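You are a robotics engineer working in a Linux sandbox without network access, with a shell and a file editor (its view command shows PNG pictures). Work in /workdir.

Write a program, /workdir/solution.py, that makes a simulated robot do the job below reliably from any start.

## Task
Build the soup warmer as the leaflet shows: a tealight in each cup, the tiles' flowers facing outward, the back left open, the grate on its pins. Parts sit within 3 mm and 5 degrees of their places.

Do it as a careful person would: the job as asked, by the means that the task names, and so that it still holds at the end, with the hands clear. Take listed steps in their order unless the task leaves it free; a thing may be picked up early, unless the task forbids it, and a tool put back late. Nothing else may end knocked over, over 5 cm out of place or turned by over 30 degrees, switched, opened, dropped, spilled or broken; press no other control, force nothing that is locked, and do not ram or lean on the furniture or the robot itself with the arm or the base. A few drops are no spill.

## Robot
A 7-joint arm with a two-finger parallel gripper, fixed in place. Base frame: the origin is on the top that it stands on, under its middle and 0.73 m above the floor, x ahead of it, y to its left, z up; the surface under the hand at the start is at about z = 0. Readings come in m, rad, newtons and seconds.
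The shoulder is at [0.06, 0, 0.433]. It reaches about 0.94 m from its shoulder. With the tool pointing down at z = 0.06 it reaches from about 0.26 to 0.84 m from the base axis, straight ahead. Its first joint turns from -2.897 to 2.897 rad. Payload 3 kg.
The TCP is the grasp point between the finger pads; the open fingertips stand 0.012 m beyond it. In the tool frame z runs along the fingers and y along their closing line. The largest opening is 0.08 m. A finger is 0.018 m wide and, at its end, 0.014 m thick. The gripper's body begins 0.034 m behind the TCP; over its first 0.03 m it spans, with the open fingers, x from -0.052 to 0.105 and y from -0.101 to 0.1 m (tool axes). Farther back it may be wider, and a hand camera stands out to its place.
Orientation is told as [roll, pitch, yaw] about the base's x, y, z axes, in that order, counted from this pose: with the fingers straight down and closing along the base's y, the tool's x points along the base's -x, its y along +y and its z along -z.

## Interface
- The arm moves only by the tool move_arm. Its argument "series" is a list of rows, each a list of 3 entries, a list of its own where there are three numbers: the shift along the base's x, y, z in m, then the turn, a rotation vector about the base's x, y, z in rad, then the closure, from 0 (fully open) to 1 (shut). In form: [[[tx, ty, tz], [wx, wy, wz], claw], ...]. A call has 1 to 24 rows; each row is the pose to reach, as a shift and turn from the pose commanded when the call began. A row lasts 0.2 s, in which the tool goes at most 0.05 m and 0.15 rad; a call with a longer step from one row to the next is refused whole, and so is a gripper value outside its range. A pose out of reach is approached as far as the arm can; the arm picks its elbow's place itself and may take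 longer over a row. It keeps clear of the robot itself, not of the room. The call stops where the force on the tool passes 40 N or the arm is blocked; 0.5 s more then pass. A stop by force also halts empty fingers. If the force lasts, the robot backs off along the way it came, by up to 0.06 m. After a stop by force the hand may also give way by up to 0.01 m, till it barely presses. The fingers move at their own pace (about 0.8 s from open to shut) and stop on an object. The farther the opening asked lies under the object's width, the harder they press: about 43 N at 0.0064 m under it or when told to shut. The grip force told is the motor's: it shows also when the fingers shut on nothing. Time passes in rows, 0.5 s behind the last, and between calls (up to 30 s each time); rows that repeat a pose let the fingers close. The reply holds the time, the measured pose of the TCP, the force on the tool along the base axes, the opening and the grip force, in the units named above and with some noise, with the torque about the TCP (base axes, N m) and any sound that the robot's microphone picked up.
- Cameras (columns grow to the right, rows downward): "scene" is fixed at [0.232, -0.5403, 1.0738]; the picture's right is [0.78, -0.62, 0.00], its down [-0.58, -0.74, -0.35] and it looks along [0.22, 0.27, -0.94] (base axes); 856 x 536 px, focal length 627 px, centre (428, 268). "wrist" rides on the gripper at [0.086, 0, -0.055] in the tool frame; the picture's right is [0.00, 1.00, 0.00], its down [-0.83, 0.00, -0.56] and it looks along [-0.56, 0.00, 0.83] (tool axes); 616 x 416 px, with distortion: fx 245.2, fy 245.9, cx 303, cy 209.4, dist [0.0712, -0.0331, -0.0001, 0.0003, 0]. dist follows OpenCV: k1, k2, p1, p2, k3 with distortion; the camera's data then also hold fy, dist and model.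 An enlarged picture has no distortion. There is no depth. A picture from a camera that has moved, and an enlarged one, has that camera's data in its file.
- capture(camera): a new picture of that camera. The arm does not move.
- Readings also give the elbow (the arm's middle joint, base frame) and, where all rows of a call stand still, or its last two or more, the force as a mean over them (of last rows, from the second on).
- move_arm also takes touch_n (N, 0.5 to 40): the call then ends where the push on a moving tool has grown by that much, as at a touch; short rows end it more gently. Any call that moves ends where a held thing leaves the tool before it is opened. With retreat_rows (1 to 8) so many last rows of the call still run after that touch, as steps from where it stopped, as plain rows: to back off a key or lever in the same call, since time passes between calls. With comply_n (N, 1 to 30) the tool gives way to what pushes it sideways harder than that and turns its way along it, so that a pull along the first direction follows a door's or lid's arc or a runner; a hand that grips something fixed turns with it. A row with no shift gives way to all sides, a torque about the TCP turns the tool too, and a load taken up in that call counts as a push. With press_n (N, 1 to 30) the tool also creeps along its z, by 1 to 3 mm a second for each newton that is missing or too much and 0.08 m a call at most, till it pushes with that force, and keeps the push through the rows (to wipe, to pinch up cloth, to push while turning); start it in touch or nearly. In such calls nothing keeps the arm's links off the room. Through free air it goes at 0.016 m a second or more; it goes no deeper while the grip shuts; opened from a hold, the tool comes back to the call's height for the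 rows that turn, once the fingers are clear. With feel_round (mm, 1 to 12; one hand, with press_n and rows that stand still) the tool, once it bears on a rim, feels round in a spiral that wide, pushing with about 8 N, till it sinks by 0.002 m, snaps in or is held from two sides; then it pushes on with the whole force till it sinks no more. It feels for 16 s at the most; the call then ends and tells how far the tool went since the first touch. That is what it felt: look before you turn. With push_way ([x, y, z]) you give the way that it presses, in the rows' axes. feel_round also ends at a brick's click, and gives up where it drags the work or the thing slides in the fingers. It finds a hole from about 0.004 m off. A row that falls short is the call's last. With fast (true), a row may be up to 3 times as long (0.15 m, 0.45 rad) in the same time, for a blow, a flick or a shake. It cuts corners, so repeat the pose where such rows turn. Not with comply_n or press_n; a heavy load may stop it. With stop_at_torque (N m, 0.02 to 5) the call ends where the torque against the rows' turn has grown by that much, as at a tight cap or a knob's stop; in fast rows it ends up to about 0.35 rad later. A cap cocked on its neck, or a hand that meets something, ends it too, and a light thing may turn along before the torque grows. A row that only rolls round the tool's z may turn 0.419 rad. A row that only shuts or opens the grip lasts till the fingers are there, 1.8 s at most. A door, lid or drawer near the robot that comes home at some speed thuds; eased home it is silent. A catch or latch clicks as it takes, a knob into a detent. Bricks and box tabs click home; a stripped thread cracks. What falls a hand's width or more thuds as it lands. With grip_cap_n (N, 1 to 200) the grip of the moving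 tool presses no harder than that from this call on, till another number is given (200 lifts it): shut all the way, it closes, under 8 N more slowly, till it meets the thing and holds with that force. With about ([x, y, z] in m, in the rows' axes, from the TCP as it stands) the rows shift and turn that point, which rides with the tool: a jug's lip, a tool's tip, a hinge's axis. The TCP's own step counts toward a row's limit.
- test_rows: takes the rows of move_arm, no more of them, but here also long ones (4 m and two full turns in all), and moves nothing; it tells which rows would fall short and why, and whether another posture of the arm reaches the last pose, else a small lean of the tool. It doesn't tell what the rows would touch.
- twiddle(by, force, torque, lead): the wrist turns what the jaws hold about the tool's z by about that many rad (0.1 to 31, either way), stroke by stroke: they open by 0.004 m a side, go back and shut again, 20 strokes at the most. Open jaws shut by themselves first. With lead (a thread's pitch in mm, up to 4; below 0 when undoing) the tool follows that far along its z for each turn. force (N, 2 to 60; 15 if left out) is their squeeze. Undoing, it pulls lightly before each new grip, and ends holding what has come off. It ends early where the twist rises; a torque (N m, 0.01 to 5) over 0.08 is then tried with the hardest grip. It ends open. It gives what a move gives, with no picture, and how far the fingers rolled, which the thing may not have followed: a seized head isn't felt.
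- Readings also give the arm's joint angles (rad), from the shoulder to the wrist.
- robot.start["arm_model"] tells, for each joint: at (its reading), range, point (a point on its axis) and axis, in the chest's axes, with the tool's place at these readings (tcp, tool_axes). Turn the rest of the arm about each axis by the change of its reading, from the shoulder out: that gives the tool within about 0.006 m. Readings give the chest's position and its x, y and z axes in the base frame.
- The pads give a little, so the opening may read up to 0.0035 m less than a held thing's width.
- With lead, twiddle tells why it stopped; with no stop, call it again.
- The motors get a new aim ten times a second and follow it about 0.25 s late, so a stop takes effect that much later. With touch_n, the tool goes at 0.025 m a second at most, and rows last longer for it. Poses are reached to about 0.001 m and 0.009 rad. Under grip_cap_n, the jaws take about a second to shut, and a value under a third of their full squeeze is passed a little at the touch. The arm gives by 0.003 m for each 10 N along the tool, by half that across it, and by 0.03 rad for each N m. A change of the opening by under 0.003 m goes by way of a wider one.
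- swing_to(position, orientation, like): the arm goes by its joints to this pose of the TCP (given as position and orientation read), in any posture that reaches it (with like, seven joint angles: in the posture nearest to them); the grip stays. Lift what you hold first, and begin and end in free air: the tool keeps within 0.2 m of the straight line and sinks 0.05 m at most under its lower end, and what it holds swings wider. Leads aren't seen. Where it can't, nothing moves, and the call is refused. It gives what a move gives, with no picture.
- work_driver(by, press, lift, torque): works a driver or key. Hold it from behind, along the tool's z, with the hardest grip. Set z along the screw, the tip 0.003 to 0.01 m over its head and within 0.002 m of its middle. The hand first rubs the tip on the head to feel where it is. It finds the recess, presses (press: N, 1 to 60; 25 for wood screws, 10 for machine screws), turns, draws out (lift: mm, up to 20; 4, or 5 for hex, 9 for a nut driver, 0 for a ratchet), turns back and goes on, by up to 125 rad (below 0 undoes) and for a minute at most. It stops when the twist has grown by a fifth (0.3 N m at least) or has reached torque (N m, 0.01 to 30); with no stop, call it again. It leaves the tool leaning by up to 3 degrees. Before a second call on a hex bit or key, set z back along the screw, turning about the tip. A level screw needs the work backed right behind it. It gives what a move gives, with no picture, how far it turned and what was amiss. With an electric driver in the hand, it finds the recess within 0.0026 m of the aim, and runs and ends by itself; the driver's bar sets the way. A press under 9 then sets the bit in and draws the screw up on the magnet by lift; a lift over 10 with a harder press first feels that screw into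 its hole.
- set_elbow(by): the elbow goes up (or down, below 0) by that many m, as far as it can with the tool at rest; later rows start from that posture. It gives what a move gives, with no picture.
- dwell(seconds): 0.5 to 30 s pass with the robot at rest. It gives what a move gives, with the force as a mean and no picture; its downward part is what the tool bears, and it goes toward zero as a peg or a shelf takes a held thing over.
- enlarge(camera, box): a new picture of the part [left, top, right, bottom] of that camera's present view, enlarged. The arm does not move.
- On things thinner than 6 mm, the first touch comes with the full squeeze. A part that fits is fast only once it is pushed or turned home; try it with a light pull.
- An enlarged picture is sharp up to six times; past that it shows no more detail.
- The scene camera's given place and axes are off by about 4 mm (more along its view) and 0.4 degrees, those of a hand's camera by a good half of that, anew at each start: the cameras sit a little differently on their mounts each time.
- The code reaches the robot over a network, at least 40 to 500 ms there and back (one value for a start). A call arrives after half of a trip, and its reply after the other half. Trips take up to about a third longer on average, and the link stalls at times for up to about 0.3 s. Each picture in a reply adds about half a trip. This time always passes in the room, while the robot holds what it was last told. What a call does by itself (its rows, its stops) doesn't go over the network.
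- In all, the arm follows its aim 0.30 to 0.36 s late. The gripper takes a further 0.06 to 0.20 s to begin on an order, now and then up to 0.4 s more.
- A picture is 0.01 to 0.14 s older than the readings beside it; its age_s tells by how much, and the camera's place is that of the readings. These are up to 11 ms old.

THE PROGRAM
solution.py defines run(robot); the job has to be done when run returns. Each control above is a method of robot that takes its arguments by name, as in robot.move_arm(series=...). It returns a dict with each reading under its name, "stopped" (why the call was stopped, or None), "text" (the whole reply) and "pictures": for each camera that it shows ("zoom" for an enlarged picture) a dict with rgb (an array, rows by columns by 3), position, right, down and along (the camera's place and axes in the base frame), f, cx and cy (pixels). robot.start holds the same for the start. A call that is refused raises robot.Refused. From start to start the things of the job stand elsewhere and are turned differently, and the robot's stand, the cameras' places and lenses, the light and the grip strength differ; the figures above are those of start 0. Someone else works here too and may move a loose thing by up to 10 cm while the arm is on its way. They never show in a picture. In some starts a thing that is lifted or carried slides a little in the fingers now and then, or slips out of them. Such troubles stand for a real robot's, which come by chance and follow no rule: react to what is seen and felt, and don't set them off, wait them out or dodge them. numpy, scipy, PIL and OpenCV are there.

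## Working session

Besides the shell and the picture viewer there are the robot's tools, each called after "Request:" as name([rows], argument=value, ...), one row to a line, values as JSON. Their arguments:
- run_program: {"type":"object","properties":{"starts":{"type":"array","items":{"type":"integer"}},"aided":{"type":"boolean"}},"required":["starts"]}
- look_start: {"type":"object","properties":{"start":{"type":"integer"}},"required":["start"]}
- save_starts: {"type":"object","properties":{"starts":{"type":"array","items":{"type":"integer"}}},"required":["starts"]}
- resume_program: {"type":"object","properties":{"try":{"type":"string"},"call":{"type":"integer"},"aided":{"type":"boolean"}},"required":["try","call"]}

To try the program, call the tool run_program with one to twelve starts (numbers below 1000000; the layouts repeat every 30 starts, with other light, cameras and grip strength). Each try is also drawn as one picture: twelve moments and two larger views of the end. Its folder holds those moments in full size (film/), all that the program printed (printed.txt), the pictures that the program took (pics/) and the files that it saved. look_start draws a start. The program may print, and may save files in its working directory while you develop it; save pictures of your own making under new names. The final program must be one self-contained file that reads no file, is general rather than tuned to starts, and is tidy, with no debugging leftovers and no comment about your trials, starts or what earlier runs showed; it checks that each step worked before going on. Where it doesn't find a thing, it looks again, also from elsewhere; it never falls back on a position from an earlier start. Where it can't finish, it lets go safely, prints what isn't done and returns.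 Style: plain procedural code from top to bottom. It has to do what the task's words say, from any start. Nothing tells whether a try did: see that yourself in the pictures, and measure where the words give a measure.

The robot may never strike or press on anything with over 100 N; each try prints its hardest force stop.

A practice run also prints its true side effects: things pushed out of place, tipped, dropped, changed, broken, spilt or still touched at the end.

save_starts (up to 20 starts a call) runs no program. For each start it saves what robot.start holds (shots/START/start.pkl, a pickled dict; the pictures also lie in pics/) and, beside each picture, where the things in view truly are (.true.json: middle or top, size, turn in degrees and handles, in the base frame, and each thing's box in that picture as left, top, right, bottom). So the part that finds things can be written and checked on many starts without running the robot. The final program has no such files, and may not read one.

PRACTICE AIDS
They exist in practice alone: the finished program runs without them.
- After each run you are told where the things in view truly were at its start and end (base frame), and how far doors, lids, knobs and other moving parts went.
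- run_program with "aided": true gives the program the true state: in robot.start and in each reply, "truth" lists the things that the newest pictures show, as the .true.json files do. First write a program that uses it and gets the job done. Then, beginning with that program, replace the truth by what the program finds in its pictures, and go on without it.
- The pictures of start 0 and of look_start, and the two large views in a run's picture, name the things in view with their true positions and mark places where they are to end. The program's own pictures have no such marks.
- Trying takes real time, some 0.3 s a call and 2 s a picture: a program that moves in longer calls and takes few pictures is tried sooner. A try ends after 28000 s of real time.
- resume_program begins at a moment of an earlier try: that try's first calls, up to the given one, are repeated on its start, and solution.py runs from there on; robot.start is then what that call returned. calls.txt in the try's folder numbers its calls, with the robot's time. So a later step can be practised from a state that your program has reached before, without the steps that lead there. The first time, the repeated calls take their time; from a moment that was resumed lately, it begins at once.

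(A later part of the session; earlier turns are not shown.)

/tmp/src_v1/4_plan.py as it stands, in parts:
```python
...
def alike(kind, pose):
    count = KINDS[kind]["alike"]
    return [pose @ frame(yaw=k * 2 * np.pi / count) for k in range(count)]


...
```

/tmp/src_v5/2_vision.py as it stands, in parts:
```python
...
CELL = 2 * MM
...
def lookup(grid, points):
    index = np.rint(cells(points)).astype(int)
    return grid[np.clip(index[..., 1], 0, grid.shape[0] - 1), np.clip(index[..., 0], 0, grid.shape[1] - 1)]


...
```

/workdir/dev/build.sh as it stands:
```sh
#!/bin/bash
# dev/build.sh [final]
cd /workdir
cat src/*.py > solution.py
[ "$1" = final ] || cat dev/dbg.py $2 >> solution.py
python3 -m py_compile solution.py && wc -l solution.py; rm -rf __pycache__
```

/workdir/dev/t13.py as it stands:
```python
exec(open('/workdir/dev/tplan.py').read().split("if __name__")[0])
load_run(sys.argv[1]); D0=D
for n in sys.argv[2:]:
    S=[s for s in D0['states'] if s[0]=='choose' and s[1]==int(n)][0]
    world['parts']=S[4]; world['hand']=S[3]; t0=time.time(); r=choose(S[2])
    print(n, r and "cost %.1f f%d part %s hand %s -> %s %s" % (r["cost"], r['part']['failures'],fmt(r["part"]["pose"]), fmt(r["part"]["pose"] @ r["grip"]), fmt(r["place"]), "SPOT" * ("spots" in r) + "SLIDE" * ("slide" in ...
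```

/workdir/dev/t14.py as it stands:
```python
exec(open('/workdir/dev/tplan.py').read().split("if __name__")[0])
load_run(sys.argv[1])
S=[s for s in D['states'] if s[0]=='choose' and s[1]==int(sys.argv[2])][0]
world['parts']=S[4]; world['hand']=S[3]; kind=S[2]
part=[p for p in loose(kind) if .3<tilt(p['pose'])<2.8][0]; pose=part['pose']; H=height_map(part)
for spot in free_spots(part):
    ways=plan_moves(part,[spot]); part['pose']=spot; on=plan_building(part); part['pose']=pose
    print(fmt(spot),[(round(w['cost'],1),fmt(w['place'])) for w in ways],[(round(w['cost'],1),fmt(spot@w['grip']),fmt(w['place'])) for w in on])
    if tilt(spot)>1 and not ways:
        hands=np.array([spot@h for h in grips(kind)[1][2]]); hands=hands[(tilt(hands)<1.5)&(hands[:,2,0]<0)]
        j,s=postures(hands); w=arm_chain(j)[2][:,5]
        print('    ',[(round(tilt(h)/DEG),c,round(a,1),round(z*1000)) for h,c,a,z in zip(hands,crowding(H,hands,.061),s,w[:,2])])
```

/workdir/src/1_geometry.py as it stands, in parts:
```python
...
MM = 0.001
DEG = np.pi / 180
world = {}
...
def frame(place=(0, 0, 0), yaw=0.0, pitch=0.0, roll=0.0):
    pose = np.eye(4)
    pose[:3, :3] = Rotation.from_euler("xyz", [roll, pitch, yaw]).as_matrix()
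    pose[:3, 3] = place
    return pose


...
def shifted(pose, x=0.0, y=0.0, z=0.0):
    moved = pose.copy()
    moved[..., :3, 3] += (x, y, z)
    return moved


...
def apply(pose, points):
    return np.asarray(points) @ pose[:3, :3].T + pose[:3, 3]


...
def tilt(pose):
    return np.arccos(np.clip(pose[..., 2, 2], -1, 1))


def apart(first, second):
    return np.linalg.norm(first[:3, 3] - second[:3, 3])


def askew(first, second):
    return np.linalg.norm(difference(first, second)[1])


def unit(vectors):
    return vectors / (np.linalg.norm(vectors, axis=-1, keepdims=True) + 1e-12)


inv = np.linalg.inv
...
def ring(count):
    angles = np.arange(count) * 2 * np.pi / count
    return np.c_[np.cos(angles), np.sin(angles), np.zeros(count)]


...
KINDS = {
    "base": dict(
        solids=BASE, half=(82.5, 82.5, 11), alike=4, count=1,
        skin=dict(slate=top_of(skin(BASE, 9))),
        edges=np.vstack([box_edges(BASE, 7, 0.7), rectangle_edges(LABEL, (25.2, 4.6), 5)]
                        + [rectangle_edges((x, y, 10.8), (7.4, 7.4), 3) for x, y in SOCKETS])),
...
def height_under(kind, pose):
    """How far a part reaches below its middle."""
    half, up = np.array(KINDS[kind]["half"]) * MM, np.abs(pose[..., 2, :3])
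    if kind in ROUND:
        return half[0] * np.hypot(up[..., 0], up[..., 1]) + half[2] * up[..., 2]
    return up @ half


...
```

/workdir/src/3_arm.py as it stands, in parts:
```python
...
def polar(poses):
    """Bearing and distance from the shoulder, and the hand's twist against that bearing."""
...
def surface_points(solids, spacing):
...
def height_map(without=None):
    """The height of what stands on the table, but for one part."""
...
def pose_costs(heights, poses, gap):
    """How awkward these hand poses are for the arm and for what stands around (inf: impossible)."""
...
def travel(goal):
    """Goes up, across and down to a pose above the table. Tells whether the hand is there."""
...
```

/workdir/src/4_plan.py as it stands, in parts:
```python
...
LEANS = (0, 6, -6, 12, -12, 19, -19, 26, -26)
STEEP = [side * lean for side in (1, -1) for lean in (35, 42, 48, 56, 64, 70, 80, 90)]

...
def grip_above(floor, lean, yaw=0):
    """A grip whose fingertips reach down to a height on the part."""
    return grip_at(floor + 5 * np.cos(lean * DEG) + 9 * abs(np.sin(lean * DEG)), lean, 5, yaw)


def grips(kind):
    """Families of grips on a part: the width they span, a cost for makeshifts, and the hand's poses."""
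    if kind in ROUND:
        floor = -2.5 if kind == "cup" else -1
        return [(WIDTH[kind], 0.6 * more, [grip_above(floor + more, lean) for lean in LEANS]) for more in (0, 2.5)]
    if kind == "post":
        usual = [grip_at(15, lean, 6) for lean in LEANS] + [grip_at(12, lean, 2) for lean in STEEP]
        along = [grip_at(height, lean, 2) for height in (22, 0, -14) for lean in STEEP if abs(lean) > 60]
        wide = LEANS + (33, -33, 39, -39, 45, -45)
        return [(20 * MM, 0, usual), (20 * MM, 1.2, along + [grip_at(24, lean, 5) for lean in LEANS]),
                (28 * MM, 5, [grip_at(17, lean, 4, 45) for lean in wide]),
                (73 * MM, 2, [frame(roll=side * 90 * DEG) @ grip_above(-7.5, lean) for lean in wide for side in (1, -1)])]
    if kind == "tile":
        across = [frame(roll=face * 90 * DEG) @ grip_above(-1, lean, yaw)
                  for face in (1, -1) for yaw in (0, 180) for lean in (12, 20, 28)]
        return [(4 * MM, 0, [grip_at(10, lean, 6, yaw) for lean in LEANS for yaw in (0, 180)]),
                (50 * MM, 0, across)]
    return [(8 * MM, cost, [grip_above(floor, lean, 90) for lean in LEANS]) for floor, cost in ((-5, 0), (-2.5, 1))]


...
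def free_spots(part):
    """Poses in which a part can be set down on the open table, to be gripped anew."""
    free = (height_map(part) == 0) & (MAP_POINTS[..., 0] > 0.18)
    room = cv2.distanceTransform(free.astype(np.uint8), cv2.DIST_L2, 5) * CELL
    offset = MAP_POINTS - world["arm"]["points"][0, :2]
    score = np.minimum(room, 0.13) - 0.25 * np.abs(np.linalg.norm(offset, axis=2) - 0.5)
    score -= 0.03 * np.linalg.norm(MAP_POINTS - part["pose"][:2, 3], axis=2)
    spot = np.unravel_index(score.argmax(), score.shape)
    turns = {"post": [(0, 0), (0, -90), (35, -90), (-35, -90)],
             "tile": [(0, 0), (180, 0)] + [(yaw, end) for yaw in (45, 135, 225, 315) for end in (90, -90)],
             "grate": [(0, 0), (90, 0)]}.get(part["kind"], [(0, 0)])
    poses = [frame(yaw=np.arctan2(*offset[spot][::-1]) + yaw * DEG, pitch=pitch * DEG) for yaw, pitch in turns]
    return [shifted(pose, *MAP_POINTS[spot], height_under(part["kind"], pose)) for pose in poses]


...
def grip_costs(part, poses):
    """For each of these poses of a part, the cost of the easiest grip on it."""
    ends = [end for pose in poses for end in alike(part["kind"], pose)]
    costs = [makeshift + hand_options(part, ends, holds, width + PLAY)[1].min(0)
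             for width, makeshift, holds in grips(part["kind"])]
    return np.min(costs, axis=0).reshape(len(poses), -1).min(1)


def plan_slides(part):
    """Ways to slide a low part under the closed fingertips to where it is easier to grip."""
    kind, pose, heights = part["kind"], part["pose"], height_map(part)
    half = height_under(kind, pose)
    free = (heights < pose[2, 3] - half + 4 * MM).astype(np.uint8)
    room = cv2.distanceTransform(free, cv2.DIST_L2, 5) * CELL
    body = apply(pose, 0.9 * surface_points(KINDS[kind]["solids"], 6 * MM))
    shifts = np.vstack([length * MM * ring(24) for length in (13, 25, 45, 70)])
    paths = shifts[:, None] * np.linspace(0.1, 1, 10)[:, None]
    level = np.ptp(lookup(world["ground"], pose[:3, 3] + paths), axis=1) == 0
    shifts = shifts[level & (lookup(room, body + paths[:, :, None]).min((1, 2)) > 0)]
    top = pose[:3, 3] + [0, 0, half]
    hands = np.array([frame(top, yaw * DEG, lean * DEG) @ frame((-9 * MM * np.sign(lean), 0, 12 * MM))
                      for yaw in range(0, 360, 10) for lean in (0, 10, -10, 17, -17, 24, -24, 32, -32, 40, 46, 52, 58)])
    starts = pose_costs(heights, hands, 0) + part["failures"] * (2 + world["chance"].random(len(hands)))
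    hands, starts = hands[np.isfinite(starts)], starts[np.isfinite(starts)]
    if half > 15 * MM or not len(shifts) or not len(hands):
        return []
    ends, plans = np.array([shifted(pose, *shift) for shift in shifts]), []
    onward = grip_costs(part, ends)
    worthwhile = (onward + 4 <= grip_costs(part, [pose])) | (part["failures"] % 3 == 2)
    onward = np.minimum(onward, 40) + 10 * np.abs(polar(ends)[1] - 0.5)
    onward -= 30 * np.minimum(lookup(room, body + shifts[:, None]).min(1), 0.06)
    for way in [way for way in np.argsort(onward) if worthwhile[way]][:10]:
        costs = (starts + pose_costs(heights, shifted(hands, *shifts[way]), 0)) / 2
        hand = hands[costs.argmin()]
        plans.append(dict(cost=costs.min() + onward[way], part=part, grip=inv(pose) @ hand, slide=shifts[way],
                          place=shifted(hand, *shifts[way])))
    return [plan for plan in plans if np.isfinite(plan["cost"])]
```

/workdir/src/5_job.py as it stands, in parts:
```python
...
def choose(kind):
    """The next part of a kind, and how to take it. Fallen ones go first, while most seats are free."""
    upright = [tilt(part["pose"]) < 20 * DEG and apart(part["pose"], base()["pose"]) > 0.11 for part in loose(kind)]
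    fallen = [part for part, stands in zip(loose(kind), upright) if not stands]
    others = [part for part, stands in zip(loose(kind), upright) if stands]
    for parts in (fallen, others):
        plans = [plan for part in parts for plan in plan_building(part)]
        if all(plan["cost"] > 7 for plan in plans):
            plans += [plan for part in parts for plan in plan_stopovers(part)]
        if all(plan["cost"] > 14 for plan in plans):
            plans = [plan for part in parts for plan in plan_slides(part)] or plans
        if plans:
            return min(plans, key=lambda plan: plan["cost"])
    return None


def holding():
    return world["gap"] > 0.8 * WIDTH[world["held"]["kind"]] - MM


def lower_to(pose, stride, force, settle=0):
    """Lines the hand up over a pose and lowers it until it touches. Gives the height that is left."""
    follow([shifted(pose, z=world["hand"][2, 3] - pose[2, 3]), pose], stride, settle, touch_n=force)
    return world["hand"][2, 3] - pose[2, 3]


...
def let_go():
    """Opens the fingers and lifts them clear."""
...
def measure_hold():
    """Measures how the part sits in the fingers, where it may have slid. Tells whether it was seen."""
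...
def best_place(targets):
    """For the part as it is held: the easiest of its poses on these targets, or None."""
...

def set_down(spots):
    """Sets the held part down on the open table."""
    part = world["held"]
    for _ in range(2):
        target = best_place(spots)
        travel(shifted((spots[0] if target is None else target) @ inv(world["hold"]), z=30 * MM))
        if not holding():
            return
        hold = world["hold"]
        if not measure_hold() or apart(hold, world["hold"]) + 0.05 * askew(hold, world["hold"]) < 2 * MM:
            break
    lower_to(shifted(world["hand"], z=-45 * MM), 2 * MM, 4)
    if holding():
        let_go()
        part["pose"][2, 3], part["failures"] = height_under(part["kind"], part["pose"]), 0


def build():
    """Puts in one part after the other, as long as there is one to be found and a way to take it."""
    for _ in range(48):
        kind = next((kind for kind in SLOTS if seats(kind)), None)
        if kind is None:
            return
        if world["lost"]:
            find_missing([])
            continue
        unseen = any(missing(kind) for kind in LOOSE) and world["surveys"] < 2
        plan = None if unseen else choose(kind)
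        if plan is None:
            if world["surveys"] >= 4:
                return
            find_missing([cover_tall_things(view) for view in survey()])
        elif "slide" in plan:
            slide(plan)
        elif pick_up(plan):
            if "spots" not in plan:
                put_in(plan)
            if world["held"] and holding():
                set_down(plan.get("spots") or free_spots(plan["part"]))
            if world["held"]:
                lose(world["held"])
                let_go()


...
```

```bash
cd /workdir && sed -i 's/for lean in (12, 20, 28)\]/for lean in (-4, -12, -20)]/' src/4_plan.py && python3 dev/t14.py 017_start63 164 | sed 's/np.float64//g; s/array//g' | cut -c1-230
```

```text
(434 -404 25 y-47 t0) [] [((0.5), '(435 -405 41 y133 t12)', '(365 -33 63 y135 t12)')]
(434 -404 25 y133 t0) [] [((0.5), '(435 -405 41 y-47 t12)', '(364 61 63 y45 t12)')]
(434 -404 60 y-2 t90) [] [((3.4), '(449 -405 62 y-2 t64)', '(365 62 62 y-135 t26)')]
     [(78, (inf), (inf), 154), (70, (inf), (0.2), 204), (78, (0.15), (inf), 180), (70, (0.0), (inf), 174)]
(434 -404 60 y-2 t90) [] [((3.4), '(449 -405 62 y-2 t64)', '(365 62 62 y-135 t26)')]
     [(78, (inf), (inf), 154), (70, (inf), (0.2), 204), (78, (0.15), (inf), 180), (70, (0.0), (inf), 174)]
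(434 -404 60 y88 t90) [] [((4.5), '(435 -389 62 y88 t64)', '(365 62 62 y-135 t26)')]
     [(78, (0.0), (inf), 154), (70, (0.0), (0.2), 204), (78, (inf), (inf), 180), (70, (inf), (inf), 174)]
(434 -404 60 y88 t90) [] [((4.5), '(435 -389 62 y88 t64)', '(365 62 62 y-135 t26)')]
     [(78, (0.0), (inf), 154), (70, (0.0), (0.2), 204), (78, (inf), (inf), 180), (70, (inf), (inf), 174)]
(434 -404 60 y178 t90) [] [((3.2), '(449 -405 62 y-2 t64)', '(366 -34 62 y135 t26)')]
     [(78, (0.15), (inf), 180), (70, (0.0), (inf), 174), (78, (inf), (inf), 154), (70, (inf), (0.2), 204)]
(434 -404 60 y178 t90) [] [((3.2), '(449 -405 62 y-2 t64)', '(366 -34 62 y135 t26)')]
     [(78, (0.15), (inf), 180), (70, (0.0), (inf), 174), (78, (inf), (inf), 154), (70, (inf), (0.2), 204)]
(434 -404 60 y-92 t90) [((3.7), '(447 -405 62 y-2 t70)')] [((4.2), '(435 -389 62 y88 t64)', '(366 -34 62 y135 t26)')]
(434 -404 60 y-92 t90) [((3.7), '(447 -405 62 y-2 t70)')] [((4.2), '(435 -389 62 y88 t64)', '(366 -34 62 y135 t26)')]
```

```bash
cd /workdir && python3 - <<'EOF'
s=open('src/4_plan.py').read()
a=s.index('        across = [frame(roll'); b=s.index('    return [(8 * MM, cost')
s=s[:a]+'''        edge = [(4 * MM, cost, [frame((along * MM, 0, 0)) @ grip_above(floor, lean, yaw)
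                                for along in places for lean in LEANS for yaw in (0, 180)])
                for floor, places, cost in ((4, [0], 0), (16, [0], 2), (14, [-25, 25], 4))]
        across = [(50 * MM, cost, [frame(roll=face * 90 * DEG) @ grip_above(floor, lean, yaw)
                                   for face in (1, -1) for yaw in (0, 180) for lean in (-4, -12, -20)])
                  for floor, cost in ((-5, 0), (-1, 1))]
        return edge + across
'''+s[b:]
s=s.replace('''"tile": [(0, 0), (180, 0)] + [(yaw, end) for yaw in (45, 135, 225, 315) for end in (90, -90)],''','''"tile": [(0, 0), (180, 0)] + [(yaw, 90) for yaw in range(15, 360, 30)],''')
open('src/4_plan.py','w').write(s)
s=open('src/5_job.py').read()
a=s.index('def set_down'); b=s.index('def build')
s=s[:a]+'''def set_down(spots):
    """Sets the held part down on the open table, squarely as it is seen in the fingers."""
    part = world["held"]
    for _ in range(3):
        target, hold = best_place(spots), world["hold"]
        target = shifted(part["pose"], *(spots[0] - part["pose"])[:3, 3]) if target is None else target
        travel(shifted(target @ inv(hold), z=30 * MM))
        if not holding():
            return
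        if not measure_hold() or apart(hold, world["hold"]) < 6 * MM and askew(hold, world["hold"]) < 6 * DEG:
            break
    lower_to(shifted(target @ inv(world["hold"]), z=-15 * MM), 2 * MM, 4)
    if holding():
        let_go()
        part["pose"][2, 3], part["failures"] = height_under(part["kind"], part["pose"]), 0


'''+s[b:]
s=s.replace('''    upright = [tilt(part["pose"]) < 20 * DEG and apart(''','''    upright = [min(map(tilt, alike(kind, part["pose"]))) < 20 * DEG and apart(''')
open('src/5_job.py','w').write(s)
EOF
python3 dev/t13.py 017_start63 164 135; python3 dev/t13.py 017_start65 151;  python3 dev/t13.py 017_start69 182; python3 dev/t13.py 017_start62 160 129; python3 dev/t13.py 017_start63 124
```

```text
164 cost 10.9 f0 part (552 -116 10 y-113 t90) hand (553 -118 24 y135 t20) -> (447 -405 62 y-2 t70) SPOT 14s
135 cost 2.8 f2 part (583 -148 10 y-117 t90) hand (583 -148 24 y40 t0) -> (534 -98 24 y40 t0) SLIDE 13s
151 cost 4.2 f1 part (716 -222 33 y-46 t174) hand (719 -220 62 y-46 t8) -> (492 -138 76 y45 t6)  9s
182 None 16s
160 None 16s
129 cost 42.1 f1 part (658 -195 25 y-45 t93) hand (660 -196 38 y135 t12) -> (473 -426 61 y28 t78) SPOT 18s
124 cost 40.5 f1 part (621 -167 18 y136 t110) hand (621 -167 41 y-30 t0) -> (560 -132 41 y-30 t0) SLIDE 14s
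```

```bash
cd /workdir && python3 - <<'EOF'
s=open('src/4_plan.py').read()
a=s.index("def plan_slides(")
s=s[:a]+'''def slide_shifts(part, heights):
    """The ways along which a part can be slid, and how much room it has at their ends."""
    kind, pose = part["kind"], part["pose"]
    half = height_under(kind, pose)
    free = (heights < max(pose[2, 3] - half, 5 * MM * (kind == "tile")) + 4 * MM).astype(np.uint8)
    room = cv2.distanceTransform(free, cv2.DIST_L2, 5) * CELL
    body = apply(pose, 0.9 * surface_points(KINDS[kind]["solids"], 6 * MM))
    shifts = np.vstack([length * MM * ring(24) for length in (13, 25, 45, 70)])
    paths = shifts[:, None] * np.linspace(0.1, 1, 10)[:, None]
    level = np.ptp(lookup(world["ground"], pose[:3, 3] + paths), axis=1) == 0
    shifts = shifts[level & (half < 15 * MM) & (lookup(room, body + paths[:, :, None]).min((1, 2)) > 0)]
    if kind == "tile":
        # Lengthwise a tile also comes off whatever it leans on.
        shifts = np.vstack([shifts, np.outer([120, -120, 80, -80], unit(pose[:3, 0] * [1, 1, 0])) * MM])
    return shifts, lookup(room, body + shifts[:, None]).min(1)


def plan_slides(part):
    """Ways to slide a low part under the closed fingertips to where it is easier to grip."""
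    pose, heights, plans = part["pose"], height_map(part), []
    shifts, room = slide_shifts(part, heights)
    top = pose[:3, 3] + [0, 0, min(height_under(part["kind"], pose), 11 * MM)]
    hands = np.array([frame(top, yaw * DEG, lean * DEG) @ frame((-9 * MM * np.sign(lean), 0, 12 * MM))
                      for yaw in range(0, 360, 10) for lean in SLIDING_LEANS])
    starts = pose_costs(heights, hands, 0) + part["failures"] * world["chance"].random(len(hands))
    hands, starts = hands[np.isfinite(starts)], starts[np.isfinite(starts)]
    if not len(shifts) or not len(hands):
        return plans
    ends = np.array([shifted(pose, *shift) for shift in shifts])
    onward = grip_costs(part, ends)
    worthwhile = (onward + 4 <= grip_costs(part, [pose])) | (part["failures"] % 3 == 2)
    onward = np.minimum(onward, 40) + 10 * np.abs(polar(ends)[1] - 0.5) - 30 * np.minimum(room, 0.06) + 50 * (room == 0)
    for way in [way for way in np.argsort(onward) if worthwhile[way]][:10]:
        costs = (starts + pose_costs(heights, shifted(hands, *shifts[way]), 0)) / 2
        hand = hands[costs.argmin()]
        plans.append(dict(cost=costs.min() + onward[way], part=part, grip=inv(pose) @ hand, slide=shifts[way],
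                          place=shifted(hand, *shifts[way])))
    return [plan for plan in plans if np.isfinite(plan["cost"])]
'''
s=s.replace('''STEEP = [''','''SLIDING_LEANS = (0, 10, -10, 17, -17, 24, -24, 32, -32, 40, 46, 52, 58)
STEEP = [''')
open('src/4_plan.py','w').write(s)
EOF
(python3 dev/t13.py 017_start65 151;  python3 dev/t13.py 017_start69 182) & (python3 dev/t13.py 017_start62 160; python3 dev/t13.py 017_start63 124); wait
```

```text
151 cost 40.8 f0 part (700 -242 30 y-49 t118) hand (694 -245 54 y20 t10) -> (610 -159 54 y20 t10) SLIDE 9s
160 cost 1.8 f1 part (658 -195 26 y-103 t90) hand (652 -198 42 y20 t10) -> (737 -282 42 y20 t10) SLIDE 19s
182 cost 2.3 f0 part (672 -151 36 y-26 t43) hand (666 -153 60 y20 t10) -> (600 -107 60 y20 t10) SLIDE 10s
124 cost 39.5 f1 part (621 -167 18 y136 t110) hand (621 -167 41 y-30 t0) -> (560 -132 41 y-30 t0) SLIDE 12s
```

```bash
cd /workdir && (echo 'DROPS = dict(cup=1, tealight=1, tile=2, grate=1); SKIP = ()'; cat dev/drop.py) > /tmp/x.py; dev/build.sh debug /tmp/x.py
```

```text
1772 solution.py
```

Request:
run_program(starts=[92,93,95,99], aided=true)

```text
start 92: the program ran to its end; ended at 480 s after 230 calls; force stops 0; side effects: none; picture: runs/018_start92/film.png
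truly, at the start (base frame, m): warmer base middle [0.346, -0.127, 0.011], turned -71.0 degrees; candle cup middle [0.422, -0.286, 0.009], turned -44.0 degrees; tealight middle [0.576, -0.159, 0.016], turned -45.0 degrees; candle cup middle [0.583, -0.272, 0.017], turned -45.0 degrees; tealight middle [0.636, -0.219, 0.016], turned -45.0 degrees; grooved post middle [0.768, -0.233, 0.045], turned -140.0 degrees; grooved post middle [0.52, -0.364, 0.037], turned 90.0 degrees; grooved post middle [0.204, -0.045, 0.037], turned -148.0 degrees; flowered tile middle [0.676, -0.179, 0.033], turned -45.0 degrees; flowered tile middle [0.709, -0.147, 0.033], turned -45.0 degrees; flowered tile middle [0.741, -0.114, 0.033], turned -45.0 degrees; pot grate middle [0.29, 0.215, 0.021], turned -48.0 degrees; parts board middle [0.651, -0.205, 0.011], turned -45.0 degrees
truly, at the end (base frame, m): warmer base middle [0.346, -0.127, 0.011], turned -71.0 degrees; candle cup middle [0.337, -0.101, 0.026], turned -31.0 degrees; tealight middle [0.354, -0.153, 0.035], turned 39.0 degrees; candle cup middle [0.354, -0.153, 0.026], turned -51.0 degrees; tealight middle [0.337, -0.1, 0.035], turned 38.0 degrees; grooved post middle [0.387, -0.044, 0.048], turned -161.0 degrees; grooved post middle [0.428, -0.167, 0.048], turned 109.0 degrees; grooved post middle [0.305, -0.208, 0.048], turned 109.0 degrees; grooved post middle [0.152, -0.062, 0.01], turned -71.0 degrees; flowered tile middle [0.676, -0.179, 0.033], turned -45.0 degrees; flowered tile middle [0.709, -0.147, 0.033], turned -45.0 degrees; flowered tile middle [0.741, -0.114, 0.033], turned -45.0 degrees; pot grate middle [0.29, 0.215, 0.021], turned -48.0 degrees; leaflet middle [0.496, 0.313, 0.133], turned -45.0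 degrees
Not done: 1 of 4 posts are not in place.
Not done: 3 of 3 tiles are not in place.
Not done: 1 of 1 grates are not in place.

start 93: the program ran to its end; ended at 1426 s after 478 calls; force stops 0; side effects: none; picture: runs/018_start93/film.png
truly, at the start (base frame, m): warmer base middle [0.41, 0.014, 0.011], turned -45.0 degrees; candle cup middle [0.4, -0.172, 0.013], turned -57.0 degrees; tealight middle [0.475, -0.143, 0.016], turned -8.0 degrees; candle cup middle [0.432, -0.252, 0.009], turned 112.0 degrees; tealight middle [0.584, -0.23, 0.016], turned -173.0 degrees; grooved post middle [0.587, -0.336, 0.045], turned 27.0 degrees; grooved post middle [0.73, -0.261, 0.037], turned -156.0 degrees; grooved post middle [0.255, 0.078, 0.045], turned 152.0 degrees; grooved post middle [0.315, -0.106, 0.037], turned 97.0 degrees; flowered tile middle [0.641, -0.144, 0.033], turned -45.0 degrees; flowered tile middle [0.673, -0.111, 0.033], turned -45.0 degrees; flowered tile middle [0.706, -0.079, 0.033], turned -45.0 degrees; pot grate middle [0.282, 0.23, 0.021], turned -45.0 degrees; parts board middle [0.615, -0.169, 0.011], turned -45.0 degrees
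truly, at the end (base frame, m): warmer base middle [0.41, 0.014, 0.011], turned -45.0 degrees; candle cup middle [0.391, 0.035, 0.026], turned -57.0 degrees; tealight middle [0.429, -0.005, 0.035], turned 7.0 degrees; candle cup middle [0.43, -0.005, 0.026], turned 153.0 degrees; tealight middle [0.391, 0.035, 0.035], turned 137.0 degrees; grooved post middle [0.41, 0.106, 0.048], turned 45.0 degrees; grooved post middle [0.502, 0.015, 0.048], turned -135.0 degrees; grooved post middle [0.318, 0.015, 0.048], turned -135.0 degrees; grooved post middle [0.41, -0.077, 0.048], turned 135.0 degrees; flowered tile middle [0.558, -0.077, 0.033], turned 3.0 degrees; flowered tile middle [0.456, -0.031, 0.047], turned 45.0 degrees; flowered tile middle [0.457, -0.306, 0.002], turned 58.0 degrees; pot grate middle [0.282, 0.23, 0.021], turned -45.0 degrees; parts board middle [0.623, -0.167, 0.011], turned -44.0 degrees
Not done: 2 of 3 tiles are not in place.
Not done: 1 of 1 grates are not in place.

start 95: the program ran to its end; ended at 1230 s after 441 calls; force stops 1, the hardest at 40 N; side effects: none; picture: runs/018_start95/film.png
truly, at the start (base frame, m): warmer base middle [0.446, -0.092, 0.011], turned -45.0 degrees; candle cup middle [0.469, -0.249, 0.013], turned 65.0 degrees; tealight middle [0.583, -0.232, 0.016], turned -46.0 degrees; candle cup middle [0.497, -0.44, 0.009], turned -50.0 degrees; tealight middle [0.662, -0.336, 0.016], turned -120.0 degrees; grooved post middle [0.612, -0.382, 0.045], turned 83.0 degrees; grooved post middle [0.437, -0.335, 0.037], turned -97.0 degrees; grooved post middle [0.208, 0.187, 0.045], turned -73.0 degrees; grooved post middle [0.303, -0.08, 0.037], turned 4.0 degrees; flowered tile middle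 [0.682, -0.254, 0.033], turned -46.0 degrees; flowered tile middle [0.715, -0.222, 0.033], turned -46.0 degrees; flowered tile middle [0.748, -0.19, 0.033], turned -46.0 degrees; pot grate middle [0.3, 0.138, 0.021], turned -45.0 degrees
truly, at the end (base frame, m): warmer base middle [0.446, -0.092, 0.011], turned -45.0 degrees; grooved post middle [0.445, -0.184, 0.048], turned 45.0 degrees; grooved post middle [0.354, -0.092, 0.048], turned -45.0 degrees; flowered tile middle [0.412, -0.359, 0.002], turned 116.0 degrees; flowered tile middle [0.716, -0.221, 0.033], turned -46.0 degrees; flowered tile middle [0.748, -0.19, 0.033], turned -46.0 degrees; pot grate middle [0.3, 0.138, 0.021], turned -45.0 degrees; parts board middle [0.656, -0.279, 0.011], turned -46.0 degrees
Not done: 3 of 3 tiles are not in place.
Not done: 1 of 1 grates are not in place.

start 99: the program ran to its end; ended at 1262 s after 449 calls; force stops 0; side effects: none; picture: runs/018_start99/film.png
truly, at the start (base frame, m): warmer base middle [0.445, -0.021, 0.011], turned -45.0 degrees; candle cup middle [0.35, -0.263, 0.009], turned 66.0 degrees; tealight middle [0.576, -0.159, 0.016], turned -45.0 degrees; candle cup middle [0.524, -0.329, 0.009], turned -114.0 degrees; tealight middle [0.593, -0.247, 0.016], turned 82.0 degrees; grooved post middle [0.434, -0.223, 0.037], turned -17.0 degrees; grooved post middle [0.81, -0.043, 0.037], turned 99.0 degrees; grooved post middle [0.245, -0.075, 0.037], turned 124.0 degrees; flowered tile middle [0.676, -0.18, 0.033], turned -45.0 degrees; flowered tile middle [0.709, -0.147, 0.033], turned -45.0 degrees; flowered tile middle [0.741, -0.115, 0.033], turned -45.0 degrees; pot grate middle [0.301, 0.209, 0.021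], turned -45.0 degrees; parts board middle [0.651, -0.205, 0.011], turned -45.0 degrees
truly, at the end (base frame, m): warmer base middle [0.446, -0.021, 0.011], turned -45.0 degrees; candle cup middle [0.426, -0.001, 0.026], turned 106.0 degrees; tealight middle [0.466, -0.041, 0.035], turned -43.0 degrees; candle cup middle [0.466, -0.041, 0.026], turned -90.0 degrees; tealight middle [0.427, -0.002, 0.035], turned 96.0 degrees; grooved post middle [0.446, 0.07, 0.048], turned 45.0 degrees; grooved post middle [0.538, -0.022, 0.048], turned 135.0 degrees; grooved post middle [0.446, -0.114, 0.048], turned 135.0 degrees; grooved post middle [0.353, -0.021, 0.048], turned -135.0 degrees; flowered tile middle [0.492, -0.068, 0.047], turned 45.0 degrees; flowered tile middle [0.443, -0.322, 0.002], turned 29.0 degrees; flowered tile middle [0.745, -0.112, 0.033], turned -45.0 degrees; pot grate middle [0.301, 0.209, 0.021], turned -45.0 degrees; parts board middle [0.654, -0.202, 0.011], turned -45.0 degrees
Not done: 2 of 3 tiles are not in place.
Not done: 1 of 1 grates are not in place.
```

```bash
cd /workdir; ls; ls dev src; ls -d tries/* 2>/dev/null | tail -20; wc -l src/*
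```

```text
dev
pics
runs
shots
solution.py
src
start0
v
dev:
base0.py
brief.sh
build.sh
col.py
dbg.py
drop.py
e1.py
e2.py
e3.py
e4.py
holds.py
k18.npy
k18b.npy
lib.py
m18.pkl
meas.py
meas2.py
meas3.py
mont.py
refit.py
t1.py
t10.py
t11.py
t12.py
t13.py
t14.py
t2.py
t3.py
t4.py
t5.py
t6.py
t7.py
t8.py
t9.py
tfind.py
tplan.py
tsurvey.py
tworld.py

src:
1_geometry.py
2_vision.py
3_arm.py
4_plan.py
5_job.py
  296 src/1_geometry.py
  551 src/2_vision.py
  269 src/3_arm.py
  155 src/4_plan.py
  359 src/5_job.py
 1630 total
```

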